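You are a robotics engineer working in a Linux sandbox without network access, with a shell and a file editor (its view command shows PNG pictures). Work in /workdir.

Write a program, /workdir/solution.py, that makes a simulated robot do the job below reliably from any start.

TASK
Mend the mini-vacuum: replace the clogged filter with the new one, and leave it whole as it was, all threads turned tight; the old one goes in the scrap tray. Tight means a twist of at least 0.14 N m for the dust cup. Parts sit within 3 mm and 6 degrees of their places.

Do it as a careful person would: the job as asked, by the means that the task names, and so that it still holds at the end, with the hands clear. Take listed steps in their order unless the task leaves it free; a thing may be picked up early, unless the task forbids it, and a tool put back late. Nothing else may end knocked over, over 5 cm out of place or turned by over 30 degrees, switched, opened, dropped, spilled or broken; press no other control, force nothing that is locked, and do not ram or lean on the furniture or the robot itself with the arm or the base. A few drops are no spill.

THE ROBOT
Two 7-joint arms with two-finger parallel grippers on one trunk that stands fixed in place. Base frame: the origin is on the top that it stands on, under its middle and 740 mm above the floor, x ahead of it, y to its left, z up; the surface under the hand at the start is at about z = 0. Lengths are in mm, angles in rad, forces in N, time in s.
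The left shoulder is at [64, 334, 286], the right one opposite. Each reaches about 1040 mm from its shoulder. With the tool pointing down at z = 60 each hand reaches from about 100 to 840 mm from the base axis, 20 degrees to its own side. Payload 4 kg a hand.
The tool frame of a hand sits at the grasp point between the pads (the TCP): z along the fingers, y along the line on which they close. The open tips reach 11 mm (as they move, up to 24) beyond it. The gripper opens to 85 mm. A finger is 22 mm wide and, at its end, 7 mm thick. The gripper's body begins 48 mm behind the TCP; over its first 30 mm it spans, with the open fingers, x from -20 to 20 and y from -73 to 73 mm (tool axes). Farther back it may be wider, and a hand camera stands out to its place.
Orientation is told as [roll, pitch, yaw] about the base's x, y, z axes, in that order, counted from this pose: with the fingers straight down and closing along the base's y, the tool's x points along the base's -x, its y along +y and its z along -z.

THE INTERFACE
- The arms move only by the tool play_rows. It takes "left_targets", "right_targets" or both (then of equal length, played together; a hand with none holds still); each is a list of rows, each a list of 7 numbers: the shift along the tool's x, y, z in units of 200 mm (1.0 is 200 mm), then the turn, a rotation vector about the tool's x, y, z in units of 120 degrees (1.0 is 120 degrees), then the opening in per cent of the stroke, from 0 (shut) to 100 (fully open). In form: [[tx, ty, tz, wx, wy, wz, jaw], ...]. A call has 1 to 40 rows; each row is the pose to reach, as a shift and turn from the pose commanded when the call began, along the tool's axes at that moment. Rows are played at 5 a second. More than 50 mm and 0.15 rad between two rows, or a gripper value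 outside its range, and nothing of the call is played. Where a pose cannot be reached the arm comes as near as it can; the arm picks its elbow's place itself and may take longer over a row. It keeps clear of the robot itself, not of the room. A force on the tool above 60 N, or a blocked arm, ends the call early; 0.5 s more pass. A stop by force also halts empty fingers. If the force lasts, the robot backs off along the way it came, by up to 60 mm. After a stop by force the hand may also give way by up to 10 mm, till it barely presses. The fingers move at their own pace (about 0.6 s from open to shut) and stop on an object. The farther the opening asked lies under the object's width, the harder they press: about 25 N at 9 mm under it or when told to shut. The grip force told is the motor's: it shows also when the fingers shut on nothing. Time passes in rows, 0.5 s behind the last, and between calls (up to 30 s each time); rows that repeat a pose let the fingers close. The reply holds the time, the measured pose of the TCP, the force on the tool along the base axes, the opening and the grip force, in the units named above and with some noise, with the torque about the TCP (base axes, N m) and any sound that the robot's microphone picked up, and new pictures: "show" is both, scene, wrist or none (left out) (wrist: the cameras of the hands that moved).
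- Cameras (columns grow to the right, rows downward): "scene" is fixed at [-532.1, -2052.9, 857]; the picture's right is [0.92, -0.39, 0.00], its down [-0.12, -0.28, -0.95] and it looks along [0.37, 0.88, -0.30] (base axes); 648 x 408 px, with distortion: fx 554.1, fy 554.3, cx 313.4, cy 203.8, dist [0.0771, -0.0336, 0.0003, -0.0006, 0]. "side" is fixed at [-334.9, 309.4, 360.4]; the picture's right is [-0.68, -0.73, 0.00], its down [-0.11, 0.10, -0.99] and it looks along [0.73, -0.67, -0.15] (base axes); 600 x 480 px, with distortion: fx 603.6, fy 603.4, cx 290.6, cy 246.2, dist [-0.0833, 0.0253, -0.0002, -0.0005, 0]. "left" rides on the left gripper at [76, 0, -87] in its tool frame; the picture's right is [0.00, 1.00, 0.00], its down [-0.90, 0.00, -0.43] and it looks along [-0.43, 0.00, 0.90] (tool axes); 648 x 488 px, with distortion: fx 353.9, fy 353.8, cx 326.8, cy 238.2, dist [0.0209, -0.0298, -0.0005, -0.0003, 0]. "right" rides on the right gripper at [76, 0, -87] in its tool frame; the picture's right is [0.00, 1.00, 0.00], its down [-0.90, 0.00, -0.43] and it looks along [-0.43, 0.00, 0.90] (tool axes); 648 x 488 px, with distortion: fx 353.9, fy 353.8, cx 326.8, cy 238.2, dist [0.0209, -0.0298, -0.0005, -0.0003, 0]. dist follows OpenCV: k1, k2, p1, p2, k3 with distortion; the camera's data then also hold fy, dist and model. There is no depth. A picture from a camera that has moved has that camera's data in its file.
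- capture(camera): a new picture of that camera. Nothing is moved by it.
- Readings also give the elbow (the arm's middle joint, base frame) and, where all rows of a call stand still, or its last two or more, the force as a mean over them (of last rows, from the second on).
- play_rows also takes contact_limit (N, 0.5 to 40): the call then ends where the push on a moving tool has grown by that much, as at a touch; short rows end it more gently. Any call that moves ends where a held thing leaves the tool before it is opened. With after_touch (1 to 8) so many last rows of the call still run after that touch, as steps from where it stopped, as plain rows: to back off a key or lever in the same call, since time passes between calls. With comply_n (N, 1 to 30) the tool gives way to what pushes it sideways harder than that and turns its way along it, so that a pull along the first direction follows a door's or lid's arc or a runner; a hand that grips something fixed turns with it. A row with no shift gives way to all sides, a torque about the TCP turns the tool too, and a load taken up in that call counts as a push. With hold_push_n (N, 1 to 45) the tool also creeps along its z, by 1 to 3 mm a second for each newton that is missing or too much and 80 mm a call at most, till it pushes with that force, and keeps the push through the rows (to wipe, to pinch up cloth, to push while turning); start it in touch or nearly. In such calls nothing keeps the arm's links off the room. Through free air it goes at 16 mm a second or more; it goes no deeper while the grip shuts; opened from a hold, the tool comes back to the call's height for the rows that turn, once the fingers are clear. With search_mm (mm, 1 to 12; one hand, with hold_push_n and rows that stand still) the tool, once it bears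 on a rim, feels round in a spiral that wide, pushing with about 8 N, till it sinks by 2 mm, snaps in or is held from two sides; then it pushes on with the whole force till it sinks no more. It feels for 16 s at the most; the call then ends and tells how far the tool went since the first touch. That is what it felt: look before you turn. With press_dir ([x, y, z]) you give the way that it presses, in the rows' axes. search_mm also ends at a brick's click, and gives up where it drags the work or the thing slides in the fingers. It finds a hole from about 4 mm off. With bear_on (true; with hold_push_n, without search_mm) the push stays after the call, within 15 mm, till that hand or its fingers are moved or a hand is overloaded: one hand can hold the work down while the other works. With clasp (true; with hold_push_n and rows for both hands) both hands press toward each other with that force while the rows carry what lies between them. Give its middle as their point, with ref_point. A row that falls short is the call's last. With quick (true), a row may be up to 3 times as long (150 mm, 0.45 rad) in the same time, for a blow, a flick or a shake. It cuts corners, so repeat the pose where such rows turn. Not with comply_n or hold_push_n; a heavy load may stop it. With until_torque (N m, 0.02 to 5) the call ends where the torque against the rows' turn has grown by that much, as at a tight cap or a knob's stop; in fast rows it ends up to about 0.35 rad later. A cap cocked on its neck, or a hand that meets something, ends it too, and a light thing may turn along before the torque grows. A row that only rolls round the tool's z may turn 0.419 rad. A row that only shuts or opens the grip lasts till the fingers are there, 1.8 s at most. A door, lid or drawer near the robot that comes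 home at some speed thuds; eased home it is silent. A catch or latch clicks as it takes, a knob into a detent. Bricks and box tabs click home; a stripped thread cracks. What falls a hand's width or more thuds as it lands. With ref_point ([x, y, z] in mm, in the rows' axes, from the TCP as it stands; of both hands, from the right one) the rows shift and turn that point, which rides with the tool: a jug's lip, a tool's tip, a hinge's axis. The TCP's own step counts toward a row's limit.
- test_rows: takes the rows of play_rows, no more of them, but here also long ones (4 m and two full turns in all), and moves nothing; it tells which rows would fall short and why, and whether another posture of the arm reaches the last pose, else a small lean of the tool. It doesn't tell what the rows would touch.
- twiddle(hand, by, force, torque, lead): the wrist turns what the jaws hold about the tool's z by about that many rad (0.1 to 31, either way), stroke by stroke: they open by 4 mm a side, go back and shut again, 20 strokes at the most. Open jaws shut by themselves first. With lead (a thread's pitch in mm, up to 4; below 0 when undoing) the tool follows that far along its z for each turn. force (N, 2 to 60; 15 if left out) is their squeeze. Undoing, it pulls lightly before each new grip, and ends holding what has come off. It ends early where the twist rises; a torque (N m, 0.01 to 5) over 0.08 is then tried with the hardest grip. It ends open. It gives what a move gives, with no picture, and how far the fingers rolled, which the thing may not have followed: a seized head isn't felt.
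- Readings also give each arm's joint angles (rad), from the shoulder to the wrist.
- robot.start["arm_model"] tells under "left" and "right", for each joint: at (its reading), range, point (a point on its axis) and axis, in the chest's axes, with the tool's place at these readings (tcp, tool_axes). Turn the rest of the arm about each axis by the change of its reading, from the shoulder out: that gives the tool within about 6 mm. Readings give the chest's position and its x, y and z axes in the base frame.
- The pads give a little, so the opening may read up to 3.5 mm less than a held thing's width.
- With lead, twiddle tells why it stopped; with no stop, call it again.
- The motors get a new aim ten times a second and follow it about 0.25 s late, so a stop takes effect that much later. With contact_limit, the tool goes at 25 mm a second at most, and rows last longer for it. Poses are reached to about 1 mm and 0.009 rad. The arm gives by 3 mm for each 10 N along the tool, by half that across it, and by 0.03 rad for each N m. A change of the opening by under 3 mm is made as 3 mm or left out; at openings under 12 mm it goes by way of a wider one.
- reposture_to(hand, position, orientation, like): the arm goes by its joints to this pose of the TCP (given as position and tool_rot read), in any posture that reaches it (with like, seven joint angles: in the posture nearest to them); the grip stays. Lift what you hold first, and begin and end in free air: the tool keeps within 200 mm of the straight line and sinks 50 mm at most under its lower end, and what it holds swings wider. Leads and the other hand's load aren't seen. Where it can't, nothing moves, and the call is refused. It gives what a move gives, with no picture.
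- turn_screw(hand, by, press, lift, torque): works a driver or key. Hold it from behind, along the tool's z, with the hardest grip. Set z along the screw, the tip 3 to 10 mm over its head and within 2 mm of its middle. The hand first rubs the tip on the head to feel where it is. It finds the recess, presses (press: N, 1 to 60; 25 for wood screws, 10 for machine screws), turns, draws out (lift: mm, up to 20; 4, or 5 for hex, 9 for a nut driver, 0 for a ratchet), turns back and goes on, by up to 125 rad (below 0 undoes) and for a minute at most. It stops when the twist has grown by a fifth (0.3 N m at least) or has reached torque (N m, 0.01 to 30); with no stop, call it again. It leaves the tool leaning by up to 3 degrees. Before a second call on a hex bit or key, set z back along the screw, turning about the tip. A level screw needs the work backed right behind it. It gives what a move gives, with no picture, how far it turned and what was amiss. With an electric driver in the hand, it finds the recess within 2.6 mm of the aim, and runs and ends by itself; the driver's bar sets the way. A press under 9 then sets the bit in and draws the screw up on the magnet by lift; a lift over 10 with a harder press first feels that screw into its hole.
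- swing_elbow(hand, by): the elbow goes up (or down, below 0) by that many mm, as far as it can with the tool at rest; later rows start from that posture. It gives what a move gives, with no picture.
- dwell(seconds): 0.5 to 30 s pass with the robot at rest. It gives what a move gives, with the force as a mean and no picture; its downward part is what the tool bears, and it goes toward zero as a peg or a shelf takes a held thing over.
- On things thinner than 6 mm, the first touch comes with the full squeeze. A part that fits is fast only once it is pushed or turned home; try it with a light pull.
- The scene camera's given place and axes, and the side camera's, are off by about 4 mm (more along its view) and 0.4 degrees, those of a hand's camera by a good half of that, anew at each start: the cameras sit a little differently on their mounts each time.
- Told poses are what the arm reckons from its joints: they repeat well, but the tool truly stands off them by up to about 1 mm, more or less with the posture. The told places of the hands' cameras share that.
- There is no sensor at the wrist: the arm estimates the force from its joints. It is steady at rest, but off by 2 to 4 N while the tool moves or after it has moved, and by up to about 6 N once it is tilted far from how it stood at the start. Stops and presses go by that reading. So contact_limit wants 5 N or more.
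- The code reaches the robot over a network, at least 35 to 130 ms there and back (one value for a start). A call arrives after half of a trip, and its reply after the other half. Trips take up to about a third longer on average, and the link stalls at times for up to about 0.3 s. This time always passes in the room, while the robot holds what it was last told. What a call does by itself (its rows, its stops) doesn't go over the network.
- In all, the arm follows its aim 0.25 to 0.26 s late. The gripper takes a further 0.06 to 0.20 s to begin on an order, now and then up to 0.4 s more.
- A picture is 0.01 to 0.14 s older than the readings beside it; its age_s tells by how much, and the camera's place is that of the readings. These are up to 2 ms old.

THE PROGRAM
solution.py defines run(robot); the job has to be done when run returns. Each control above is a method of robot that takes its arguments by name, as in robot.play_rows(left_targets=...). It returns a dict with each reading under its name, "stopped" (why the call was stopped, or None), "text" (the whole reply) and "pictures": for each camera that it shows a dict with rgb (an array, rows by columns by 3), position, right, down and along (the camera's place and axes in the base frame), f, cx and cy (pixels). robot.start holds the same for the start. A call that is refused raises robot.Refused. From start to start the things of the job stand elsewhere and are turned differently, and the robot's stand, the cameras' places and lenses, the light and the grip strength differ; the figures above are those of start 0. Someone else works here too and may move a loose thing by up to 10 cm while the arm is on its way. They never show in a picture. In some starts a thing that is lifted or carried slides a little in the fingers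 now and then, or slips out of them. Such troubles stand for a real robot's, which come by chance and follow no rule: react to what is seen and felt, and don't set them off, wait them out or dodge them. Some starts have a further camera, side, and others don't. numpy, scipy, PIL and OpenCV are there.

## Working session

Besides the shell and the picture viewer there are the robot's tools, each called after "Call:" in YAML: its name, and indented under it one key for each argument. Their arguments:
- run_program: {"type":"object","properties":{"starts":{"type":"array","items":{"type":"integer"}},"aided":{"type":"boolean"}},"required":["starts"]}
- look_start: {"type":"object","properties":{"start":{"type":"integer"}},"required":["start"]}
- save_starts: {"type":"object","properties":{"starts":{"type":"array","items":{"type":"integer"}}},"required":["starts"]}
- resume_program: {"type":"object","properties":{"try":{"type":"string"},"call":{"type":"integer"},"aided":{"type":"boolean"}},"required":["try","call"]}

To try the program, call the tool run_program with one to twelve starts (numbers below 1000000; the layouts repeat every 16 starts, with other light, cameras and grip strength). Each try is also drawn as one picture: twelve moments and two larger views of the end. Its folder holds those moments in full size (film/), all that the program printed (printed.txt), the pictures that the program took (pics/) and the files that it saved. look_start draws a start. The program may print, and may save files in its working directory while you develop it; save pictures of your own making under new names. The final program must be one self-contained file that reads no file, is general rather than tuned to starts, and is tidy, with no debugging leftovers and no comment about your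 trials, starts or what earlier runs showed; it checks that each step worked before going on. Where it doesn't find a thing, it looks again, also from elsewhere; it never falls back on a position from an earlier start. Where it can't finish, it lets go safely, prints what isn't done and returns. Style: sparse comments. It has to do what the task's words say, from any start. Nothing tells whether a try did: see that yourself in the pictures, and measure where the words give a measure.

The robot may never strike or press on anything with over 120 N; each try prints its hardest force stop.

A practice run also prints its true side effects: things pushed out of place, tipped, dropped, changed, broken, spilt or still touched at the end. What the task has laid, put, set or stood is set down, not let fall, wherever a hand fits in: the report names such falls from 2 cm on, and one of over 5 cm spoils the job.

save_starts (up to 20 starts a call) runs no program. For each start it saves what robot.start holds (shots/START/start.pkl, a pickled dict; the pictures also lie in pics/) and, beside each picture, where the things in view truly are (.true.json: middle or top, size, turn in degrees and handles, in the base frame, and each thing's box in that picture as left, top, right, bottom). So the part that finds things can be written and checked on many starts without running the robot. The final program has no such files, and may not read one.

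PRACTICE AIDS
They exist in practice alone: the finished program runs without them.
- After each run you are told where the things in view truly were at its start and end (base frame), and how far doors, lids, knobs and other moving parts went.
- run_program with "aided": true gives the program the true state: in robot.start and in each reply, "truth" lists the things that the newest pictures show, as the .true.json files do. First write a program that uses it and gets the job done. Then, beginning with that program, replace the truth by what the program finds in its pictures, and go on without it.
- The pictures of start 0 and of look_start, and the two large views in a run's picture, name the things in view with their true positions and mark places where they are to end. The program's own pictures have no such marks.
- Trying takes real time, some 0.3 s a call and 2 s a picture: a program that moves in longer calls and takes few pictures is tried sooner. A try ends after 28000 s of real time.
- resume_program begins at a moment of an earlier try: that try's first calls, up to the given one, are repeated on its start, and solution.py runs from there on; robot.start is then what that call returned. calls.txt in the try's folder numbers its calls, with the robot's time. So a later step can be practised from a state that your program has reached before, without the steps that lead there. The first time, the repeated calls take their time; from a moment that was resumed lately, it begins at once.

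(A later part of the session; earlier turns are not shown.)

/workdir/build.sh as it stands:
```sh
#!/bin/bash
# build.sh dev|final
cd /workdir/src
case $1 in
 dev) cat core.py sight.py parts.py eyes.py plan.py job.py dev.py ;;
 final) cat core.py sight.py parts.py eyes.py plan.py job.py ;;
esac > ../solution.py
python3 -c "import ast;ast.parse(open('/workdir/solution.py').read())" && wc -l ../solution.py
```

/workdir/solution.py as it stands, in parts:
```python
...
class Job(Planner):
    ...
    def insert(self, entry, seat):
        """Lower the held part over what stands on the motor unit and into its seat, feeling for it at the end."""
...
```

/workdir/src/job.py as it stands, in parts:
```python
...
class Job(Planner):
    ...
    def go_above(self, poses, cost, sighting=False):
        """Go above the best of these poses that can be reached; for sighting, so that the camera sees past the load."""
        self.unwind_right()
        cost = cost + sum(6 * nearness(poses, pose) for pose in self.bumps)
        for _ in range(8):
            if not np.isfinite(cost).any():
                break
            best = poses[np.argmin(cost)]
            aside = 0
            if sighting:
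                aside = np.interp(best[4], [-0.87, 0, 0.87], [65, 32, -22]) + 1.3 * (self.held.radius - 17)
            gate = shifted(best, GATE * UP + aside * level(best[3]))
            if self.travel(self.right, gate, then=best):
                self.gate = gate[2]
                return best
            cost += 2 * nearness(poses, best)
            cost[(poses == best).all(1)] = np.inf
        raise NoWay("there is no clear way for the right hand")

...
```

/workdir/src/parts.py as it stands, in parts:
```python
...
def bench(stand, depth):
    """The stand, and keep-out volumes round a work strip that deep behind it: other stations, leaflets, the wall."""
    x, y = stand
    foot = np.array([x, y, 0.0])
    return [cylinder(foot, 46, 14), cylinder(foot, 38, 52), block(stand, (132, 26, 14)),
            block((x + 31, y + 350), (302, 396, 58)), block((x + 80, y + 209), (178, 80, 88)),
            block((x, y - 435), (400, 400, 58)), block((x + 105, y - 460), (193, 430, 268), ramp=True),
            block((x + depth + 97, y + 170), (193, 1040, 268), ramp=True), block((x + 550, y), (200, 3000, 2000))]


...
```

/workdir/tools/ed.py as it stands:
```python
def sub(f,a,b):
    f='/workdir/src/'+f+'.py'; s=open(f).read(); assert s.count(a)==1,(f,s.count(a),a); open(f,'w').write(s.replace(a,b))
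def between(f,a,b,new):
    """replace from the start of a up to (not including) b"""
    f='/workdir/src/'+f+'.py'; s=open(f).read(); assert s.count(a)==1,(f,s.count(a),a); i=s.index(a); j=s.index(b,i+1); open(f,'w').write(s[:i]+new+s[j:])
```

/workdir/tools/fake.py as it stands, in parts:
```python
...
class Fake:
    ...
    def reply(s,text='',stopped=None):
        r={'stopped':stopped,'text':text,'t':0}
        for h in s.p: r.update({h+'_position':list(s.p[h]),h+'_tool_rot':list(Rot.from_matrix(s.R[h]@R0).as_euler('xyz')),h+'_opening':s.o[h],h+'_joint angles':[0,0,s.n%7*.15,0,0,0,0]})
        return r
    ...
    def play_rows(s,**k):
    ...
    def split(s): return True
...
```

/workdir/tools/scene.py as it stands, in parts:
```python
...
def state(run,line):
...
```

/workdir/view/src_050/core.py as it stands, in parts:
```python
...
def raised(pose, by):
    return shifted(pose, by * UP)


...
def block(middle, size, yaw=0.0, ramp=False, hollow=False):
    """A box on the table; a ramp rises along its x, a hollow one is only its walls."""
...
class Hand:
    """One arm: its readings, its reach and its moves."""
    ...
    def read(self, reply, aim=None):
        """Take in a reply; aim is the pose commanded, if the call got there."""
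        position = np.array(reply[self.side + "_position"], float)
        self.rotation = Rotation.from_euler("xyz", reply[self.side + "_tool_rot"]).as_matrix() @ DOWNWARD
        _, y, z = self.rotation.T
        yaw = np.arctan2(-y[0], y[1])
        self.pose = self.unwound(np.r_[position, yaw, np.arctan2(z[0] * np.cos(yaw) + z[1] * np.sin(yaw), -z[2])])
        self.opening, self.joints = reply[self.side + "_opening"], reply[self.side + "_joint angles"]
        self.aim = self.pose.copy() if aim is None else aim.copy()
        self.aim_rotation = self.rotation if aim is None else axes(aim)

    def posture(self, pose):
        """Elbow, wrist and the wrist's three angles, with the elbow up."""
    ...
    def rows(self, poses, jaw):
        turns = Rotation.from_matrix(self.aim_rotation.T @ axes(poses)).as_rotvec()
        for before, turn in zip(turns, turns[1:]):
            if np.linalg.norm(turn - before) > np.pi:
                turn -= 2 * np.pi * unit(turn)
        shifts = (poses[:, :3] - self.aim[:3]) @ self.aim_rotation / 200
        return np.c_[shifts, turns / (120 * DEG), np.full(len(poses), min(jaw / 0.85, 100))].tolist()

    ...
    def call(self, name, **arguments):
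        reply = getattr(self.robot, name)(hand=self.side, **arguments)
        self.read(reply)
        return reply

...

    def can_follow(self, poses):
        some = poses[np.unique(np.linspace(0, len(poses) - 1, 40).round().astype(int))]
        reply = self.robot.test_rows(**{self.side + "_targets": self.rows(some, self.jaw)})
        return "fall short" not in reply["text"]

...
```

```bash
cd /workdir && grep -n -i "stop\|Trying\|blocked\|force" runs/051_start525/log.txt | grep -v TOUCH | head -20; sed -n 1,200p runs/051_start525/log.txt | grep -n "" | sed -n 45,130p | cut -c1-210
```

```text
47:48 t109 R  travel<go_above p[309.2 -380.7 320.5] r[-0.00 0.00 2.72] F[1.8 2.9 -0.7] o38.9 ff0.0 q7 -0.2 heard: thud stopped in row 26 (right hand): the held thing left the tool
48:Trying again: the dust cup slipped out of the fingers.
192:166 t377 R  approach<grasp p[415.9 -177.6 60.3] r[0.03 0.84 -0.92] F[-4.5 1.5 -3.6] o44.1 ff0.0 q7 1.5 the right forearm leant on something, up to 66 N hardest press of base, trunk or arm so far: 65 N stops so far: 1 stopped in row 6 (right hand): the arm was blocked (forearm on something outside)
193:Trying again: the fingers met something beside the new filter.
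194:167 t378 R  grip<recover p[416.2 -177.4 60.1] r[0.01 0.84 -0.94] F[-4.0 1.5 -3.7] o44.1 ff0.0 q7 1.5 hardest press of base, trunk or arm so far: 65 N stops so far: 1
195:168 t379 R  rise<recover p[415.9 -177.9 111.9] r[0.01 0.84 -0.94] F[-4.8 1.2 -1.1] o44.1 ff0.0 q7 1.5 hardest press of base, trunk or arm so far: 65 N stops so far: 1
196:170 t384 R  travel<unwind p[289.4 -249.8 380.6] r[0.00 0.00 -2.81] F[0.8 1.9 0.9] o85.3 ff0.2 q7 -0.2 hardest press of base, trunk or arm so far: 65 N stops so far: 1
197:171 t390 R reposture_to reposture<unwind p[289.9 -249.5 380.3] r[0.00 0.00 -2.81] F[0.0 2.0 -0.3] o85.3 ff0.0 q7 0.0 hardest press of base, trunk or arm so far: 65 N stops so far: 1
198:173 t395 R  travel<overview p[299.9 -269.9 379.2] r[0.00 0.00 1.15] F[-1.0 2.3 -0.7] o85.3 ff0.1 q7 -2.2 hardest press of base, trunk or arm so far: 65 N stops so far: 1
200:176 t398 R  travel<overview p[406.4 -228.9 379.8] r[0.00 -0.00 2.73] F[0.4 1.1 -0.9] o85.3 ff0.1 q7 -0.7 hardest press of base, trunk or arm so far: 65 N stops so far: 1
202:179 t402 R  travel<overview p[364.6 -123.3 380.1] r[0.00 0.00 -1.99] F[0.0 1.2 -0.4] o85.3 ff0.1 q7 0.5 hardest press of base, trunk or arm so far: 65 N stops so far: 1
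204:182 t405 R  travel<overview p[259.2 -164.9 379.8] r[0.00 0.00 -0.42] F[0.3 3.0 -1.6] o85.3 ff0.0 q7 2.2 hardest press of base, trunk or arm so far: 65 N stops so far: 1
216:185 t438 R  travel<go_above p[411.6 -182.2 111.7] r[-0.00 0.70 -0.94] F[-3.3 -0.4 -0.9] o44.4 ff0.0 q7 2.4 hardest press of base, trunk or arm so far: 65 N stops so far: 1
219:187 t441 R  approach<grasp p[411.5 -182.2 68.9] r[-0.00 0.70 -0.94] F[-4.3 0.6 -1.1] o44.4 ff0.0 q7 2.5 hardest press of base, trunk or arm so far: 65 N stops so far: 1
222:189 t444 R  approach<grasp p[412.2 -182.1 26.4] r[-0.00 0.70 -0.94] F[-3.3 0.9 -2.9] o44.4 ff0.1 q7 2.5 hardest press of base, trunk or arm so far: 65 N stops so far: 1
223:190 t445 R  grip<grasp p[412.0 -182.1 26.5] r[-0.00 0.70 -0.94] F[-3.5 1.1 -3.0] o25.5 ff37.8 q7 2.5 hardest press of base, trunk or arm so far: 65 N stops so far: 1
224:191 t446 R  comes_free<lift p[411.9 -182.1 41.5] r[-0.00 0.70 -0.94] F[-4.3 0.2 -2.3] o25.5 ff37.6 q7 2.5 hardest press of base, trunk or arm so far: 65 N stops so far: 1
225:192 t448 R  rise<lift p[411.9 -182.3 111.4] r[-0.00 0.70 -0.94] F[-4.6 1.5 -2.2] o25.5 ff37.6 q7 2.4 hardest press of base, trunk or arm so far: 65 N stops so far: 1
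228:195 t455 R  travel<go_above p[133.5 -244.5 133.0] r[-0.01 -0.87 -2.50] F[-2.4 1.2 -0.4] o25.5 ff37.9 q7 0.0 hardest press of base, trunk or arm so far: 65 N stops so far: 1
231:197 t459 R  lower<put p[134.9 -243.2 61.3] r[0.01 -0.87 -2.52] F[-1.7 1.2 0.4] o25.5 ff37.3 q7 0.0 hardest press of base, trunk or arm so far: 65 N stops so far: 1
45:46 PIC#9 watch_held<unscrew dust cup [280, -250, 252] y140 t0
46:   held dust cup 0.61 0.61 0.61 0.57 in[0.3 0.2 85.7] slant-0.5 hand at[279.8 -250.5 202.6] err[-0.7 -0.3 0.6] t0
47:48 t109 R  travel<go_above p[309.2 -380.7 320.5] r[-0.00 0.00 2.72] F[1.8 2.9 -0.7] o38.9 ff0.0 q7 -0.2 heard: thud stopped in row 26 (right hand): the held thing left the tool
48:Trying again: the dust cup slipped out of the fingers.
49:49 t110 L  grip<release_motor p[282.4 -243.4 103.8] r[-0.01 1.36 1.21] F[0.9 -0.6 -0.6] o85.3 ff0.0 q7 -0.1
50:50 t112 L  release_motor<arrange p[295.5 -205.9 157.7] r[-0.01 1.36 1.21] F[0.2 -0.1 -1.6] o85.3 ff0.1 q7 -0.2
51:52 t117 L  travel<release_motor p[530.0 188.6 442.1] r[-0.01 1.37 2.78] F[-1.0 -4.5 0.8] o85.3 ff0.0 q7 -0.3
52:54 t121 R  travel<overview p[238.0 -365.8 380.2] r[-0.01 0.00 0.78] F[-0.2 2.3 -1.1] o85.3 ff0.0 q7 -1.9
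53:55 PIC#10 overview<rounds new filter [310, -153, 13] y45 t90; dust cup [378, -239, 28] y-16 t90; crevice nozzle [394, -183, 28] y-16 t90; scrap tray [433, -354, 15] y-99 t0
54:57 t124 R  travel<overview p[351.7 -367.2 379.3] r[0.00 0.00 2.35] F[0.4 2.0 0.6] o85.3 ff0.2 q7 -0.6
55:58 PIC#11 overview<rounds 
56:60 t128 R  travel<overview p[351.3 -253.5 380.0] r[0.00 -0.00 -2.35] F[1.2 1.8 0.6] o85.3 ff0.0 q7 0.5
57:61 PIC#12 overview<rounds 
58:63 t131 R  travel<overview p[237.6 -253.8 379.7] r[0.00 0.00 -0.79] F[1.5 2.3 -0.8] o85.3 ff0.1 q7 2.1
59:64 PIC#13 overview<rounds 
60:   search 39015 0.90 433.2 -351.8 0.0 | 0.16 0.99 0.00
61:   locate new filter 0.15 None at[339.8 -194.8 0.0] err[29.8 -41.8 17.0] t90
62:   search 12854 0.39 526.5 -289.0 0.0 | 0.00 0.00 1.00
63:   search 12854 0.33 523.1 -288.6 60.0 | 0.00 0.00 -1.00
64:   search 100248 0.64 330.3 -174.4 13.0 | -0.71 0.70 0.00
65:   search 30000 0.24 261.6 -252.8 117.1 | 0.81 -0.53 0.25
66:   find new filter True table at[330.3 -174.4 13.0] ax[-0.71 0.70 0.00] err[-1.1 -0.3 0.0] t90
67:   search 12395 0.41 521.4 -400.9 0.0 | 0.00 0.00 1.00
68:   search 12395 0.30 530.1 -405.9 131.0 | 0.00 0.00 -1.00
69:   search 98256 0.64 360.5 -288.4 28.0 | 0.29 0.96 0.00
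70:   search 30000 0.21 283.8 -249.3 124.9 | 0.59 0.25 0.76
71:   find dust cup True table at[360.5 -288.4 28.0] ax[0.29 0.96 0.00] err[-3.2 -1.5 0.0] t90
72:66 t165 R  travel<go_above p[279.8 -249.9 244.8] r[0.00 -0.00 -2.83] F[0.7 2.3 1.1] o61.2 ff0.1 q7 0.1
73:67 PIC#14 approach<grasp 
74:   locate mesh shroud 0.94 stand at[280.4 -250.4 118.0] err[0.4 -0.4 0.0] t0
75:68 t168 R  approach<grasp p[280.4 -249.7 202.3] r[0.00 -0.00 -2.83] F[1.2 2.1 0.8] o61.2 ff0.0 q7 -0.0
76:69 PIC#15 approach<grasp 
77:   locate mesh shroud 0.85 stand at[280.9 -250.2 118.0] err[0.9 -0.2 0.0] t0
78:70 t171 R  approach<grasp p[281.4 -249.8 160.5] r[0.00 -0.00 -2.83] F[0.3 3.5 -1.4] o61.2 ff0.1 q7 -0.2
79:71 t173 R  grip<grasp p[281.3 -249.8 160.4] r[0.00 0.00 -2.83] F[0.2 3.6 -1.3] o42.3 ff37.3 q7 -0.2
80:72 t174 R  comes_free<lift p[281.5 -250.0 175.9] r[0.00 0.00 -2.83] F[-1.7 3.1 -0.7] o42.3 ff38.1 q7 -0.1
81:73 t176 R  rise<lift p[280.7 -249.8 245.1] r[-0.00 0.00 -2.83] F[0.4 1.1 -0.3] o42.3 ff37.8 q7 0.1
82:74 PIC#16 watch_held<lift mesh shroud [280, -250, 233] y-90 t0
83:   held mesh shroud 0.95 0.95 in[-1.0 0.3 43.6] slant0.3 hand at[279.7 -250.2 201.5] ax[-0.00 -0.01 1.00] err[-0.4 -0.4 -1.5] t0
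84:76 t181 R  travel<go_above p[318.6 -435.9 128.2] r[0.00 -0.00 1.57] F[1.2 1.9 1.7] o42.3 ff37.2 q7 -1.4
85:77 PIC#17 watch_held<put mesh shroud [318, -434, 116] y162 t0
86:   held mesh shroud 0.57 0.57 0.44 0.50 in[-1.2 0.4 43.6] slant0.2 hand at[318.2 -434.6 84.6] ax[0.00 -0.00 1.00] err[0.2 -0.6 -1.5] t0
87:78 t186 R  lower<put p[319.2 -435.3 55.8] r[0.00 -0.00 1.57] F[-0.1 1.7 0.5] o42.3 ff38.1 q7 -1.6
88:79 t188 R  lower<put p[319.5 -435.6 42.6] r[0.00 -0.00 1.57] F[0.5 2.0 0.1] o42.3 ff38.0 q7 -1.6 stopped in row 10 (right hand): TOUCH
89:   lower True off 0.9 0.0 -1.0
90:80 t190 R  grip<let_go p[319.5 -435.6 42.5] r[0.00 -0.00 1.57] F[0.5 2.0 -0.2] o61.5 ff0.0 q7 -1.6
91:81 t192 R  rise<let_go p[318.4 -435.1 128.7] r[-0.01 -0.01 1.57] F[1.4 2.6 1.1] o61.5 ff0.0 q7 -1.4
92:82 PIC#18 put<advance mesh shroud [319, -434, 30] y162 t0
93:   locate mesh shroud 0.90 table at[319.2 -434.7 0.0] err[0.2 -0.7 0.0] t0
94:84 t198 R  travel<go_above p[280.5 -250.9 240.5] r[0.00 -0.35 -2.83] F[0.1 1.3 -0.4] o53.6 ff0.2 q7 -0.3
95:85 PIC#19 approach<grasp 
96:   locate foam sleeve 0.95 stand at[281.5 -250.1 118.0] err[1.5 -0.1 0.0] t0
97:86 t201 R  approach<grasp p[281.9 -249.8 198.2] r[0.00 -0.35 -2.83] F[-1.5 2.0 0.4] o53.6 ff0.0 q7 -0.4
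98:87 PIC#20 approach<grasp 
99:   locate foam sleeve 0.91 stand at[282.1 -249.9 118.0] err[2.1 0.1 0.0] t0
100:88 t204 R  approach<grasp p[282.3 -249.8 156.2] r[0.00 -0.35 -2.83] F[-2.5 2.2 -1.1] o53.6 ff0.1 q7 -0.5
101:89 t205 R  grip<grasp p[282.4 -249.8 156.0] r[0.00 -0.35 -2.83] F[-2.7 2.2 -1.1] o34.8 ff37.7 q7 -0.5
102:90 t206 R  comes_free<lift p[281.8 -249.9 170.9] r[0.00 -0.35 -2.83] F[-1.9 2.3 -1.0] o34.8 ff37.8 q7 -0.4
103:91 t208 R  rise<lift p[281.8 -249.8 241.5] r[0.00 -0.35 -2.83] F[-2.2 2.6 1.6] o34.8 ff37.8 q7 -0.3
104:92 PIC#21 watch_held<lift foam sleeve [280, -250, 225] y-90 t0
105:   held foam sleeve 0.90 0.91 in[11.1 0.1 37.6] slant19.2 hand at[279.4 -250.7 202.4] ax[0.02 0.01 1.00] err[-0.2 -0.6 -0.6] t0
106:94 t213 R  travel<go_above p[109.0 -152.2 124.3] r[0.00 -0.33 -1.89] F[0.1 2.3 1.2] o34.5 ff37.4 q7 -0.6
107:95 PIC#22 watch_held<put foam sleeve [109, -153, 110] y-34 t1
108:   held foam sleeve 0.90 0.90 in[10.9 0.1 36.4] slant19.3 hand at[108.5 -153.8 86.3] ax[0.00 -0.00 1.00] err[-0.4 -0.9 -1.7] t1
109:96 t217 R  lower<put p[109.0 -152.0 49.5] r[0.00 -0.34 -1.89] F[-0.7 0.8 1.3] o34.5 ff36.8 q7 -0.8
110:97 t219 R  lower<put p[108.9 -151.4 36.9] r[-0.00 -0.34 -1.89] F[-0.6 1.2 1.0] o34.5 ff37.4 q7 -0.8 stopped in row 9 (right hand): TOUCH
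111:   lower True off 0.3 1.2 -1.1
112:98 t220 R  grip<let_go p[109.0 -151.4 36.9] r[-0.00 -0.34 -1.89] F[-0.4 1.3 0.6] o53.6 ff0.1 q7 -0.8
113:99 t223 R  rise<let_go p[108.4 -151.9 124.6] r[0.00 -0.33 -1.89] F[0.3 2.0 0.9] o53.6 ff0.0 q7 -0.6
114:100 PIC#23 put<advance foam sleeve [109, -152, 22] y-34 t0
115:   locate foam sleeve 1.16 table at[109.0 -151.4 0.0] err[-0.0 0.6 0.0] t0
116:102 t228 R  travel<unwind p[290.0 -249.7 380.1] r[0.00 0.00 -2.81] F[-0.2 1.1 -1.2] o44.4 ff0.0 q7 0.2
117:103 t230 R reposture_to reposture<unwind p[289.6 -250.2 379.9] r[0.00 0.00 -2.80] F[-0.1 0.5 0.2] o44.4 ff0.1 q7 0.0
118:105 t232 R  travel<go_above p[280.1 -250.7 244.8] r[0.00 -0.00 -2.83] F[0.4 1.3 0.5] o44.4 ff0.1 q7 -0.0
119:106 PIC#24 approach<grasp 
120:   locate clogged filter 0.85 stand at[280.5 -250.9 110.0] err[0.5 -0.9 0.0] t0
121:107 t235 R  approach<grasp p[280.3 -250.1 202.7] r[0.00 0.00 -2.83] F[0.5 1.9 -0.1] o44.4 ff0.2 q7 -0.0
122:108 PIC#25 approach<grasp 
123:   locate clogged filter 0.78 stand at[280.6 -250.2 110.0] err[0.6 -0.2 0.0] t0
124:109 t238 R  approach<grasp p[280.6 -249.9 160.2] r[0.00 0.00 -2.83] F[0.2 1.5 -0.2] o44.4 ff0.1 q7 -0.0
125:110 t239 R  grip<grasp p[280.6 -249.8 160.2] r[0.00 0.00 -2.83] F[0.0 1.5 -0.4] o26.1 ff38.0 q7 -0.0
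126:111 t240 R  comes_free<lift p[280.9 -249.3 174.8] r[0.00 0.00 -2.83] F[0.6 1.3 -1.2] o26.1 ff37.5 q7 -0.0
127:112 t242 R  rise<lift p[280.6 -250.4 245.7] r[0.00 0.00 -2.83] F[-0.2 0.7 -0.8] o26.1 ff37.8 q7 -0.0
128:113 PIC#26 watch_held<lift clogged filter [280, -250, 225] y-90 t0
129:   held clogged filter 0.76 0.77 in[-0.3 0.2 51.4] slant0.3 hand at[280.1 -250.6 194.3] err[0.1 -0.7 -0.7] t0
130:115 t245 R  travel<go_above p[433.0 -351.7 140.0] r[0.00 0.00 -2.83] F[1.1 1.5 -0.6] o26.1 ff37.8 q7 0.4
```

```bash
cd /workdir && sed -n 180,192p runs/051_start525/log.txt | cut -c1-200; sed -n 158,168p runs/051_start525/calls.txt | cut -c1-150; grep -n "leant" runs/051_start527/log.txt | cut -c1-260 | head -5; grep -l "leant" runs/0[345]*/log.txt | head -20
```

```text
157 t355 R  lower<put p[407.1 -174.9 27.4] r[0.00 -0.00 2.20] F[0.7 2.0 0.7] o25.2 ff37.5 q7 -1.0 stopped in row 9 (right hand): TOUCH
   lower True off -0.2 -0.3 -1.4
158 t356 R  grip<let_go p[407.0 -174.9 27.3] r[0.00 -0.00 2.20] F[0.7 2.2 0.1] o44.1 ff0.0 q7 -1.0
159 t358 R  rise<let_go p[406.8 -173.9 114.1] r[-0.00 -0.00 2.20] F[0.6 2.5 -0.3] o44.1 ff0.1 q7 -1.1
160 PIC#38 put<advance new filter [402, -168, 13] y-144 t90
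   locate new filter 0.65 table at[384.6 -144.5 13.0] ax[0.59 -0.81 -0.00] err[0.3 -0.6 -0.0] t90
162 t371 R  travel<go_above p[408.5 -176.6 112.3] r[0.01 0.87 -0.93] F[-4.3 -0.1 -1.2] o44.1 ff0.0 q7 1.4
163 PIC#39 approach<grasp 
   locate new filter 0.88 table at[384.0 -143.9 13.0] ax[0.60 -0.80 -0.00] err[-0.1 0.1 -0.0] t90
164 t374 R  approach<grasp p[408.6 -175.5 71.4] r[0.01 0.86 -0.93] F[-4.3 1.2 -3.0] o44.1 ff0.1 q7 1.4 the right forearm leant on something, up to 21 N
165 PIC#40 approach<grasp 
   locate new filter 0.82 table at[384.6 -143.0 13.0] ax[0.58 -0.81 -0.00] err[-0.0 0.6 -0.0] t90
166 t377 R  approach<grasp p[415.9 -177.6 60.3] r[0.03 0.84 -0.92] F[-4.5 1.5 -3.6] o44.1 ff0.0 q7 1.5 the right forearm leant on something, up to 66 N hardest press of base, trunk or arm so far: 65 N
158 356.1 s play_rows
159 358.3 s play_rows
160 358.4 s capture
161 365.5 s test_rows
162 371.3 s play_rows
163 371.4 s capture
164 374.1 s play_rows
165 374.1 s capture
166 376.9 s play_rows
167 377.7 s play_rows
168 379.3 s play_rows
229:194 t344 R  lower<put p[208.0 -294.0 48.6] r[0.00 -1.01 2.20] F[-2.0 -0.1 -0.2] o42.0 ff26.4 q7 -0.1 the right wrist leant on something, up to 5 N
230:195 t346 R  lower<put p[207.4 -293.6 36.7] r[0.00 -1.01 2.20] F[-1.2 -3.0 1.6] o42.0 ff26.4 q7 -0.0 the right wrist leant on something, up to 7 N stopped in row 8 (right hand): TOUCH
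232:196 t348 R  grip<let_go p[207.5 -293.7 36.7] r[0.00 -1.01 2.20] F[-1.0 -3.3 0.4] o61.2 ff0.1 q7 -0.0 the right wrist leant on something, up to 5 N
233:197 t350 R  rise<let_go p[207.1 -294.5 120.5] r[0.00 -1.01 2.20] F[-1.7 -2.3 -1.5] o61.2 ff0.1 q7 -0.1 the right wrist leant on something, up to 5 N
runs/045_start246/log.txt
runs/051_start525/log.txt
runs/051_start527/log.txt
```

```bash
cd /workdir && cat src/core.py > solution.py && cat >> solution.py <<'EOF'


def run(robot):
    s = robot.start
    h = Hand.__new__(Hand); h.robot, h.side = robot, "right"; h.shoulder = np.array([64., -334, 286]); h.read(s); h.jaw, h.shut = h.opening, 0
    def show(tag, r):
        print(tag, np.round(h.pose, 2), 'elbow', r['right_elbow'], 'model', h.posture(h.pose)[0].round(), np.round(r['right_joint angles'], 1), 't', r['t'], [x for x in r['text'].split('\n') if not x.startswith(('left_','right_','chest','t:'))])
    show('start', s)
    pose = h.pose.copy()
    for k in range(2):
        r = h.call('swing_elbow', by=250); show('swung', r)
    for dz in (-40, -80, 0):
        r = robot.play_rows(right_targets=h.rows(np.linspace(h.aim, raised(pose, dz), 10)[1:], h.jaw)); h.read(r); show(f'dz{dz}', r)
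EOF
grep -n "leant" runs/045_start246/log.txt | cut -c1-260 | head -5; ls runs/051_start527/film | head -20
```

```text
396:327 t616 R  approach<grasp p[473.5 -178.9 29.5] r[0.00 0.86 -0.95] F[0.3 0.3 0.4] o53.2 ff0.0 q7 1.8 the right forearm leant on something, up to 15 N
397:328 t618 R  grip<grasp p[472.7 -177.8 29.5] r[0.01 0.87 -0.94] F[0.7 0.4 1.2] o20.5 ff25.9 q7 1.8 the right forearm leant on something, up to 17 N
398:329 t619 R  comes_free<lift p[470.6 -178.6 42.0] r[0.00 0.88 -0.94] F[-0.2 1.0 0.4] o20.5 ff26.2 q7 1.8 the right forearm leant on something, up to 16 N
00_0s.png
01_24s.png
02_55s.png
03_86s.png
04_117s.png
05_151s.png
06_195s.png
07_247s.png
08_317s.png
09_379s.png
10_475s.png
11_577s.png
```

Call:
resume_program:
  try: "051_start525"
  call: 162

```text
start 525: the program ran to its end; ended at 383 s after 5 calls; force stops 0; side effects: none; picture: runs/052_start525/film.png
truly, at the start (base frame, mm): vacuum motor unit middle [280.0, -250.0, 69.0], turned -90.0 degrees; new filter middle [340.0, -195.0, 30.0], turned -22.0 degrees; dust cup middle [280.0, -250.0, 168.0], turned -90.0 degrees; crevice nozzle middle [280.0, -250.0, 227.0], turned -90.0 degrees; scrap top [411.0, -343.0, 4.0], turned -88.0 degrees; blue spray head middle [360.0, -41.0, 56.0], turned -90.0 degrees; green spray head middle [435.0, -41.0, 56.0], turned -90.0 degrees; yellow spray head middle [285.0, -41.0, 56.0], turned -90.0 degrees; swivel post middle [170.0, -500.0, 28.0], turned 0.0 degrees; peg board middle [360.0, -45.0, 26.0], turned -90.0 degrees; mophead leaflet middle [389.0, -710.0, 133.0], turned -90.0 degrees; scrap tray middle [411.0, -343.0, 15.0], turned -88.0 degrees
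truly, at the end (base frame, mm): vacuum motor unit middle [280.0, -250.0, 69.0], turned -90.0 degrees; new filter middle [402.0, -168.0, 13.0], turned -144.0 degrees; foam sleeve middle [109.0, -152.0, 22.0], turned -34.0 degrees; mesh shroud middle [319.0, -434.0, 30.0], turned 162.0 degrees; dust cup middle [179.0, -392.0, 50.0], turned 68.0 degrees; crevice nozzle middle [179.0, -392.0, 109.0], turned 68.0 degrees; clogged filter middle [433.0, -351.0, 34.0], turned -90.0 degrees; scrap top [433.0, -354.0, 4.0], turned -99.0 degrees; green spray head middle [435.0, -41.0, 56.0], turned -90.0 degrees; blue spray head middle [360.0, -41.0, 56.0], turned -90.0 degrees; peg board middle [360.0, -45.0, 26.0], turned -90.0 degrees; yellow spray head middle [285.0, -41.0, 56.0], turned -90.0 degrees; vacuum leaflet middle [597.0, -267.0, 133.0], turned -89.0 degrees; scrap tray middle [433.0, -354.0, 15.0], turned -99.0 degrees; dosing cup middle [205.0, -55.0, 28.0], turned -90.0 degrees; green screw collar middle [205.0, 20.0, 18.0], turned -90.0 degrees
start [ 408.5  -176.6   112.      5.35   -0.87] elbow [362.0, -622.2, 316.0] model [ 372. -355.  572.] [-0.7  1.5 -1.5  1.7  0.7  1.3  1.4] t 371.3 ["right joints allow a turn about the tool's z of: [5.934, -2.094]"]
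swung [ 407.6  -175.8   111.7     5.34   -0.87] elbow [365.1, -419.9, 560.9] model [ 372. -355.  572.] [-0.3  0.9 -0.3  1.7 -0.5  1.2  2.5] t 374.7 []
swung [ 407.4  -175.8   111.6     5.34   -0.87] elbow [367.1, -381.9, 568.0] model [ 373. -355.  572.] [-0.2  0.8 -0.1  1.7 -0.6  1.3  2.6] t 375.9 ['right hand out of reach, approached as far as the arm can: row 1']
dz-40 [ 408.5  -176.4    71.1     5.34   -0.87] elbow [390.0, -387.0, 541.0] model [ 396. -357.  544.] [-0.2  0.9 -0.1  1.7 -0.6  1.2  2.7] t 378.5 ["right joints allow a turn about the tool's z of: [6.283, -1.92]"]
dz-80 [ 409.3  -176.4    32.8     5.34   -0.86] elbow [408.9, -386.9, 515.0] model [ 415. -357.  518.] [-0.1  1.  -0.1  1.7 -0.6  1.1  2.7] t 380.9 ["right joints allow a turn about the tool's z of: [6.283, -1.92]"]
dz0 [ 408.2  -177.    112.1     5.35   -0.87] elbow [367.1, -382.0, 568.9] model [ 372. -355.  572.] [-0.2  0.8 -0.1  1.7 -0.6  1.3  2.6] t 383.3 ["right joints allow a turn about the tool's z of: [6.283, -2.094]"]
```

```bash
cd /workdir && cp view/solution_049.py solution.py; sed -n 222,236p runs/051_start527/log.txt | cut -c1-230; python3 - <<'EOF'
import sys; sys.path.insert(0,'/workdir/tools')
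from scene import *
J,S,V,pic=state('051_start527',228)
print(J.stand,pic,J.tray)
for s in S[pic:pic+2]:
    r=s['reply']; print(r['right_position'],r['right_elbow'],r['right_joint angles']); J.right.read(r); print(J.right.posture(J.right.pose))
T={}
for s in S[:pic+2]:
    for t in s['truth'] or []: T[t['name']]=t
for k,t in T.items(): print(k,t.get('centre',t.get('top')),t.get('size'),t.get('yaw'),t.get('tilt'))
EOF
```

```text
188 t330 R  comes_free<lift p[501.5 18.2 44.6] r[0.00 0.00 -2.71] F[-0.7 -1.3 0.1] o42.8 ff26.6 q7 -0.5
189 t332 R  rise<lift p[501.0 18.3 114.7] r[0.00 0.00 -2.71] F[-1.2 -0.2 -0.1] o42.0 ff26.3 q7 -0.5
190 PIC#48 watch_held<lift mesh shroud [496, 16, 86] y-74 t138; vacuum leaflet [609, -230, 133] y-90 t0
   held mesh shroud 0.16 0.40 0.80 in[16.4 0.1 3.4] slant134.4 hand at[515.9 25.1 111.4] ax[-0.65 -0.30 -0.70] err[0.6 0.1 4.3] t138
192 t340 R  travel<go_above p[204.7 -289.2 120.1] r[0.00 -0.78 2.20] F[-0.8 -2.0 0.4] o42.0 ff26.8 q7 -0.2
193 PIC#49 watch_held<put mesh shroud [191, -270, 103] y-144 t94
   held mesh shroud 0.75 0.84 in[15.0 0.0 4.3] slant147.9 hand at[209.2 -295.5 106.5] ax[-0.57 0.79 -0.24] err[1.0 -1.9 -3.5] t94
194 t344 R  lower<put p[208.0 -294.0 48.6] r[0.00 -1.01 2.20] F[-2.0 -0.1 -0.2] o42.0 ff26.4 q7 -0.1 the right wrist leant on something, up to 5 N
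195 t346 R  lower<put p[207.4 -293.6 36.7] r[0.00 -1.01 2.20] F[-1.2 -3.0 1.6] o42.0 ff26.4 q7 -0.0 the right wrist leant on something, up to 7 N stopped in row 8 (right hand): TOUCH
   lower True off 0.1 -0.5 0.2
196 t348 R  grip<let_go p[207.5 -293.7 36.7] r[0.00 -1.01 2.20] F[-1.0 -3.3 0.4] o61.2 ff0.1 q7 -0.0 the right wrist leant on something, up to 5 N
197 t350 R  rise<let_go p[207.1 -294.5 120.5] r[0.00 -1.01 2.20] F[-1.7 -2.3 -1.5] o61.2 ff0.1 q7 -0.1 the right wrist leant on something, up to 5 N
198 PIC#50 put<advance mesh shroud [196, -275, 21] y-144 t90
   locate mesh shroud 0.27 None at[209.8 -296.6 21.5] ax[-0.59 0.81 -0.00] err[-3.9 2.7 0.5] t90
Trying again: the mesh shroud is not where it was.
[ 279.8 -200.4] 49 [ 376.   -353.     -1.17]
[204.7, -289.2, 120.1] [251.1, -441.1, 644.1] [-0.503, 0.555, -0.052, 2.32, -0.368, 1.011, -0.175]
(array([ 258.2 , -427.93,  643.95]), array([ 332.22, -464.51,  341.  ]), np.float64(0.38352231985714846), np.float64(1.0175085526086616), np.float64(-0.14865554926019753))
[207.1, -294.5, 120.5] [300.0, -487.9, 593.0] [-0.565, 0.752, -0.047, 2.19, -0.353, 1.182, -0.117]
(array([ 308.34, -474.7 ,  593.21]), array([ 361.82, -505.85,  285.37]), np.float64(0.3650494251289005), np.float64(1.1924705211043392), np.float64(-0.08775273491489433))
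vacuum motor unit [280.0, -200.0, 69.0] [56.0, 56.0, 121.0] -90.0 0
new filter [281.0, -200.0, 140.0] [26.0, 26.0, 60.0] -175.0 0
dust cup [430.0, -230.0, 50.0] [56.0, 56.0, 100.0] -34.0 0
crevice nozzle [430.0, -230.0, 109.0] [32.0, 32.0, 45.0] -34.0 0
scrap [376.0, -353.0, 4.0] [114.0, 94.0] -67.0 None
sprayer leaflet [619.0, 250.0, 133.0] [420.0, 193.0, 265.0] -90.0 0
swivel post [170.0, -450.0, 28.0] [49.0, 26.0, 56.0] 0.0 0
scrap tray [376.0, -353.0, 15.0] [120.0, 100.0, 30.0] -67.0 0
cloth gripper [-40.0, -510.0, 8.0] [30.0, 30.0, 16.0] -90.0 0
green spray head [435.0, 9.0, 56.0] [75.0, 23.0, 56.0] -86.0 6
blue spray head [359.0, 9.0, 56.0] [75.0, 23.0, 56.0] -90.0 3
vacuum leaflet [609.0, -230.0, 133.0] [420.0, 193.0, 265.0] -90.0 0
yellow spray head [284.0, 9.0, 56.0] [75.0, 23.0, 56.0] -90.0 3
dosing cup [205.0, -5.0, 28.0] [35.0, 35.0, 56.0] -90.0 0
peg board [359.0, 5.0, 26.0] [100.0, 200.0, 51.0] -90.0 0
green screw collar [205.0, 70.0, 18.0] [33.0, 33.0, 35.0] -90.0 0
yellow screw collar [205.0, 140.0, 18.0] [33.0, 33.0, 35.0] -90.0 0
mesh shroud [196.0, -275.0, 21.0] [43.0, 43.0, 60.0] -144.0 90
foam sleeve [281.0, -200.0, 140.0] [36.0, 36.0, 44.0] -88.0 0
clogged filter [375.0, -354.0, 34.0] [26.0, 26.0, 60.0] -120.0 0
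blue screw collar [205.0, 210.0, 18.0] [33.0, 33.0, 35.0] -90.0 0
mophead leaflet [389.0, -660.0, 133.0] [420.0, 193.0, 265.0] -90.0 0
black thumb nut [35.0, -525.0, 6.0] [28.0, 28.0, 12.0] -90.0 0
```

```bash
cd /workdir && python3 - <<'EOF'
import sys; sys.path.insert(0,'tools')
from ed import *
sub('core','''        self.opening, self.joints = reply[self.side + "_opening"], reply[self.side + "_joint angles"]
''','''        self.opening, self.joints, self.elbow = (reply[self.side + key] for key in ("_opening", "_joint angles", "_elbow"))
''')
sub('core','''    def can_follow(self, poses):''','''    def lift_elbow(self):
        """Clearances are reckoned with the elbow up, but the arm may let it sink on its way."""
        sunk = self.posture(self.pose)[0][2] - self.elbow[2]
        if sunk > 80:
            self.call("swing_elbow", by=float(sunk))

    def can_follow(self, poses):''')
sub('job','''                self.gate = gate[2]
                return best''','''                self.gate = gate[2]
                self.right.lift_elbow()
                return best''')
sub('parts','''block((x, y - 435), (400, 400, 58))''','''block((x - 200, y - 435), (240, 400, 58))''')
EOF
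awk 'length>120{print FILENAME": "FNR}' src/{core,sight,parts,eyes,plan,job}.py; cat tools/fake.py | head -120; cat tools/drops2.sh
```

```text
src/core.py: 132
"""kinematic stand-in for logic tests: python3 tools/fake.py [layouts...] ; DROP=n env: n random drops/seed"""
import sys,pickle,json,glob,numpy as np,time,traceback,os,types
from scipy.spatial.transform import Rotation as Rot
R0=np.diag([-1.,1,-1]); UP=np.array([0,0,1.])
def src(*names): return ''.join(open(f'/workdir/src/{n}.py').read() for n in names)
m=types.ModuleType('sol'); sys.modules['sol']=m; G=m.__dict__
exec(compile(src('core','sight','parts','eyes','plan','job'),'sol','exec'),G)
def layout(i):
    T={}
    for f in glob.glob(f'/workdir/shots/{i}/pics/*.true.json'):
        for t in json.load(open(f))['things']: T[t['name']]=t
    return T['vacuum motor unit']['centre'][:2],T['new filter']['centre'][:2],T['scrap']['top'][:2]+[T['scrap']['yaw']]
DIM={'dust cup':(28,131),'mesh shroud':(21.5,60),'foam sleeve':(17.5,44),'clogged filter':(13,60),'new filter':(13,60)}
class Fake:
    class Refused(Exception): pass
    def __init__(s,i,V,F,T,drop=None,rng=None):
        s.start=pickle.load(open(f'/workdir/shots/{i}/start.pkl','rb')); s.T=np.r_[T[:2],np.radians(T[2])]; s.V=V; s.drop=drop; s.rng=rng
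        s.p={h:np.array(s.start[h+'_position']) for h in('left','right')}; s.R={h:np.eye(3)@R0 for h in s.p}; s.o={h:85. for h in s.p}
        s.things={n:[np.r_[V,110. if 'filter' in n else 118.],UP] for n in DIM}; s.things['new filter'][0]=np.r_[F,0.]
        s.held=None; s.log=[]; s.n=0; s.takes=0; s.thread=3*np.pi; s.t=0
    def reply(s,text='',stopped=None):
        r={'stopped':stopped,'text':text,'t':0}
        for h in s.p: r.update({h+'_position':list(s.p[h]),h+'_tool_rot':list(Rot.from_matrix(s.R[h]@R0).as_euler('xyz')),h+'_opening':s.o[h],h+'_joint angles':[0,0,s.n%7*.15,0,0,0,0]})
        return r
    def test_rows(s,**k): return {'text':''}
    def fall(s):
        n=s.held; r,L=DIM[n]; rng=s.rng; s.held=None; s.o['right']=0
        sol=G['bench'](s.V,215)+G['trunk']()+[G['cylinder'](np.array([60,-330.,0]),50,300),G['tray_solid'](s.T,True)]+[G['cylinder'](f,DIM[k][0],DIM[k][1],a) for k,(f,a) in s.things.items() if k!=n]
        while 1:
            c=np.r_[s.p['right'][:2]+rng.normal(size=2)*60,0]; u=rng.random(); z=4*(G['tray_solid'](s.T)(c)<0)
            if u<.15: f,a=c+z*UP,UP
            elif u<.3 and n!='dust cup': f,a=c+(L+z)*UP,-UP
            else: a=G['level'](np.array(rng.uniform(0,7))); f=c+(r+z)*UP-a*L/2
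            P=f+np.linspace(0,L,9)[:,None]*a
            if min(x(P).min() for x in sol)>r+MARGIN and c[0]>40: break
        if abs(a[2])<.5 and rng.random()<.4:
            w=np.cross(a,UP)*rng.choice([-2,2]); real=sol[:3]+sol[9:]
            for _ in range(40):
                P=P+w
                if min(x(P).min() for x in real)<r+.5 or min(x(P).min() for x in sol)<r-3: break
                f=f+w; c=c+w
        s.things[n]=[f,a]; s.log.append(f"DROP({c[0]-s.V[0]:.0f},{c[1]-s.V[1]:.0f},{'T' if z else ''}{'up' if a[2]>.5 else 'inv' if a[2]<-.5 else int(np.degrees(np.arctan2(a[1],a[0])))})")
    def play_rows(s,**k):
        s.n+=1
        h='left' if 'left_targets' in k else 'right'; rows=np.array(k[h+'_targets']); p,R=s.p[h],s.R[h]; lp,lR=p,R; stop=None
        assert len(rows)<=40; s.t+=.6+len(rows)*.2
        for r in rows:
            q=p+R@r[:3]*200; Q=R@Rot.from_rotvec(r[3:6]*np.radians(120)).as_matrix()
            assert np.linalg.norm(q-lp)<50 and np.linalg.norm(Rot.from_matrix(lR.T@Q).as_rotvec())<(0.15 if abs(lR[:,2]@Q[:,2]-1)>1e-6 else .419),'row too long'
            if h=='right' and s.held:
                f=q+Q@s.off; a=Q@s.ax; rr,L=DIM[s.held]; c=f+a*L/2; on=np.hypot(*(c[:2]-s.V))<10
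                if s.held=='dust cup' and on and f[2]<126: s.thread=np.clip(s.thread+Rot.from_matrix(lR.T@Q).as_rotvec()[2],0,3*np.pi)
                seat={'dust cup':124-s.thread*2/np.pi,'mesh shroud':118,'foam sleeve':118}.get(s.held,110) if on else (4 if G['tray_solid'](s.T)(c*[1,1,0])<0 else 0)
                low=c[2]-L/2*abs(a[2])-rr*np.hypot(*a[:2])
                if low<seat-.5 and k.get('contact_limit'): q[2]+=seat-low; stop='touch'
                s.things[s.held]=[q+Q@s.off,a]
            lp,lR=q,Q
            if stop: break
        s.p[h],s.R[h]=lp,lR; j=rows[-1,6]*.85
        if h=='left': s.o[h]=max(j,55) if lp[2]<110 else j
        elif s.held:
            if j>s.o[h]+2 and j>40:
                s.note('p',lp,lR); f,a=s.things[s.held]
                if .9<a[2]<.999: s.things[s.held]=[f-DIM[s.held][0]*np.hypot(*a[:2])*UP,UP]; s.log[-1]+='~'
                s.held=None; s.o[h]=j
            elif s.drop and s.takes in s.drop and s.things[s.held][0][2]>70 and np.hypot(*(lp[:2]-s.V))>20:
                s.drop.remove(s.takes)
                if s.split(): s.fall(); stop='the held thing left the tool'
        else:
            s.o[h]=j
            for n,(f,a) in s.things.items():
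                r,L=DIM[n]; d=lp-f; t=d@a
                if j<2*r and 0<t<L and np.linalg.norm(d-t*a)<20:
                    s.held=n; s.off=lR.T@(f-lp); s.ax=lR.T@a; s.o[h]=2*r; s.takes+=1; s.note('t',lp,lR); s.align(lp,lR); break
        return s.reply(stopped=stop)
    def split(s): return True
    def align(s,p,R):
        if abs(s.ax[1])>.9: s.o['right']=DIM[s.held][1]; s.log[-1]+='E'; return
        assert abs(s.ax[1])<.4,'skew'
        t=-s.off@s.ax; c=(s.off+t*s.ax)*[1,0,1]; s.ax=G['unit'](s.ax*[1,0,1]); s.off=c-t*s.ax; s.things[s.held]=[p+R@s.off,R@s.ax]
    def note(s,k,p,R):
        yaw=np.arctan2(-R[0,1],R[1,1]); tilt=np.arctan2(R[0,2]*np.cos(yaw)+R[1,2]*np.sin(yaw),-R[2,2]); V=s.V
        s.log.append(f"{k}:{s.held.split()[0][:3]}"+(f"({p[0]-V[0]:.0f},{p[1]-V[1]:.0f})" if np.hypot(*(p[:2]-V))>10 else '')+f"{np.degrees(yaw):.0f}"+(f"/{np.degrees(tilt):.0f}" if abs(tilt)>.02 else '')+('_' if abs(s.things[s.held][1][2])<.5 else ''))
    def reposture_to(s,hand,position,orientation,like): s.p[hand]=np.array(position); s.R[hand]=Rot.from_euler('xyz',orientation).as_matrix()@R0; return s.reply()
    def twiddle(s,hand,by,**k):
        rolled=3*np.pi-s.thread; s.thread=3*np.pi; s.things['dust cup'][0][2]=118; s.held=None; s.o[hand]=70
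        return {**s.reply(stopped='the twist at the wrist rose to the torque asked for'),'fingers rolled':rolled}
MARGIN=float(os.environ.get('MARGIN',10))
def stub(r):
    E=G['Eyes']; J={}
    def truth(look):
        if look is G['MOTOR_LOOK']: return np.r_[r.V,0],UP
        if isinstance(look,G['TrayLook']): return np.r_[r.T[:2],0],G['level'](r.T[2])
        for p in J['job'].parts:
            if p.look is look: return r.things[p.name]
        return r.things['foam sleeve']
    def fit(views,look,foot,up,shifts,turns=(),pivot=None,screens=()):
        f,a=truth(look)
        if look is J['job'].sleeve.look and a@up<0: f,a=f+44*a,-a
        return (f.copy(),a.copy(),.8) if np.linalg.norm(f-foot)<10 and abs(a@up)>.95 else (foot,up,.2)
    def search(views,look,feet,ups,middle=0,screens=(),free=False):
        f,a=truth(look); ups=np.broadcast_to(ups,feet.shape); c=ups@a
        ok=(np.linalg.norm(feet-f,axis=1)<12)&((abs(c) if isinstance(look,G['TrayLook']) else c)>.98)
        return (f.copy(),a.copy(),.8) if ok.any() else (None,None,0)
    G['fit'],G['search']=fit,search
    E.shot=lambda s:types.SimpleNamespace(tcp=r.p['right'],tool=r.R['right']); E.develop=lambda s,v:v; E.calibrate=lambda s,v,p:.8; E.still_bare=lambda *a:True; E.shows=lambda *a:True
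    E.bare=lambda s,f,rad:(f[:,1]<r.V[1]+120-rad)&(f[:,1]>r.V[1]-228+rad)
    return J
def go(i,V,F,T,drop=None,seed=0):
    r=Fake(i%16,np.array(V,float),np.array(F,float),np.array(T,float),drop,np.random.default_rng(seed)); t=time.time(); G['print']=lambda *a:r.log.append('['+' '.join(a)[14:]+']') if 'slipped' not in a[0] else 0; err=''
    J=stub(r); J['job']=G['Job'](r)
    try: J['job'].mend()
    except Exception as e: err='FAIL '+repr(e)+(traceback.format_exc() if not isinstance(e,G['Trouble']) else '')
    return r,err,f'{i} {V} {time.time()-t:.0f}s T{r.t:.0f} '
if __name__=='__main__':
    D=int(os.environ.get('DROP',0))
    for i in map(int,sys.argv[1:] or range(16)):
        if not D: r,err,o=go(i,*layout(i)); print(o,' '.join(r.log),err,flush=True)
        for seed in range(D):
            rng=np.random.default_rng(i*100+seed); r,err,o=go(i,*layout(i),[int(rng.integers(2,10))],i*100+seed)
#!/bin/bash
# drops2.sh N tag : runs in background, result /tmp/d_tag.txt
cd /workdir; export OMP_NUM_THREADS=1 OPENBLAS_NUM_THREADS=1
seq 0 15 | xargs -P 2 -I{} sh -c "python3 tools/drops.py $1 {} > /tmp/d_$2_{}.part 2>&1"
cat /tmp/d_$2_*.part > /tmp/d_$2.txt; rm /tmp/d_$2_*.part
echo $2: $(grep -c FAIL /tmp/d_$2.txt) of $(grep -c DROP /tmp/d_$2.txt)
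```

```bash
cd /workdir && python3 - <<'EOF'
import sys; sys.path.insert(0,'tools')
from ed import *
sub('core','''        self.opening, self.joints, self.elbow = (reply[self.side + key] for key in ("_opening", "_joint angles", "_elbow"))
''','''        self.opening, self.joints = reply[self.side + "_opening"], reply[self.side + "_joint angles"]
        self.elbow = reply[self.side + "_elbow"]
''')
p='tools/fake.py'; s=open(p).read(); s=s.replace("h+'_opening':s.o[h],","h+'_opening':s.o[h],h+'_elbow':[0,0,900],"); open(p,'w').write(s)
EOF
python3 tools/fake.py 0 5 | cut -c1-400; time bash tools/drops2.sh 1 v4; grep FAIL /tmp/d_v4.txt | cut -c1-60,200-420 | head -20
```

```text
0 [230.0, -200.0] 6s T347  t:dus66 p:dus12 t:dus63 p:dus(136,-44)144 t:mes-144 p:mes(122,82)-108 t:foa-144 p:foa(-60,96)-90 t:clo-144/10 p:clo(44,-144)168/10 t:new(-86,-163)162/40 p:new-144/40 t:foa(-60,96)-102 p:foa-144 t:mes(122,82)-114 p:mes-144 t:dus(136,-44)-162 p:dus-9 t:dus6 p:dus63 t:dus-48 
5 [280.0, -200.0] 6s T353  t:dus60 p:dus5 t:dus56 p:dus(136,-44)144 t:mes-150 p:mes(122,82)-108 t:foa-150 p:foa(-60,96)-90 t:clo-150 p:clo(97,-164)-144 t:new(-115,-36)-90/30 p:new-156/30 t:foa(-60,96)-102 p:foa-150 t:mes(122,82)-114 p:mes-150 t:dus(136,-44)-168 p:dus-21 t:dus-0 p:dus56 t:dus-56 
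v4: 6 of 128
11 4 0 1s foa DROP(-84,131,-164) || foa g[0, 0, 0] the hand 
2 5 0 1s clo DROP(-69,-79,-99) || clo g[0, 0, 0] the hand ca
3 5 0 1s clo DROP(-93,-198,-58) || clo g[0, 0, 0] the hand c
4 5 0 1s clo DROP(24,-228,177) || clo g[0, 0, 0] the hand ca
6 5 0 1s clo DROP(139,-230,-172) || clo g[0, 0, 0] the hand 
9 3 0 1s mes DROP(-61,127,11) || mes g[0, 0, 0] the hand can
real	6m55.554s
user	11m55.992s
sys	0m49.537s
```

```bash
cd /workdir && rm -rf view/src_053 && cp -r src view/src_053 && ./build.sh dev && grep -n "^DROPS" solution.py
```

```text
1826 ../solution.py
1741:DROPS=False
```

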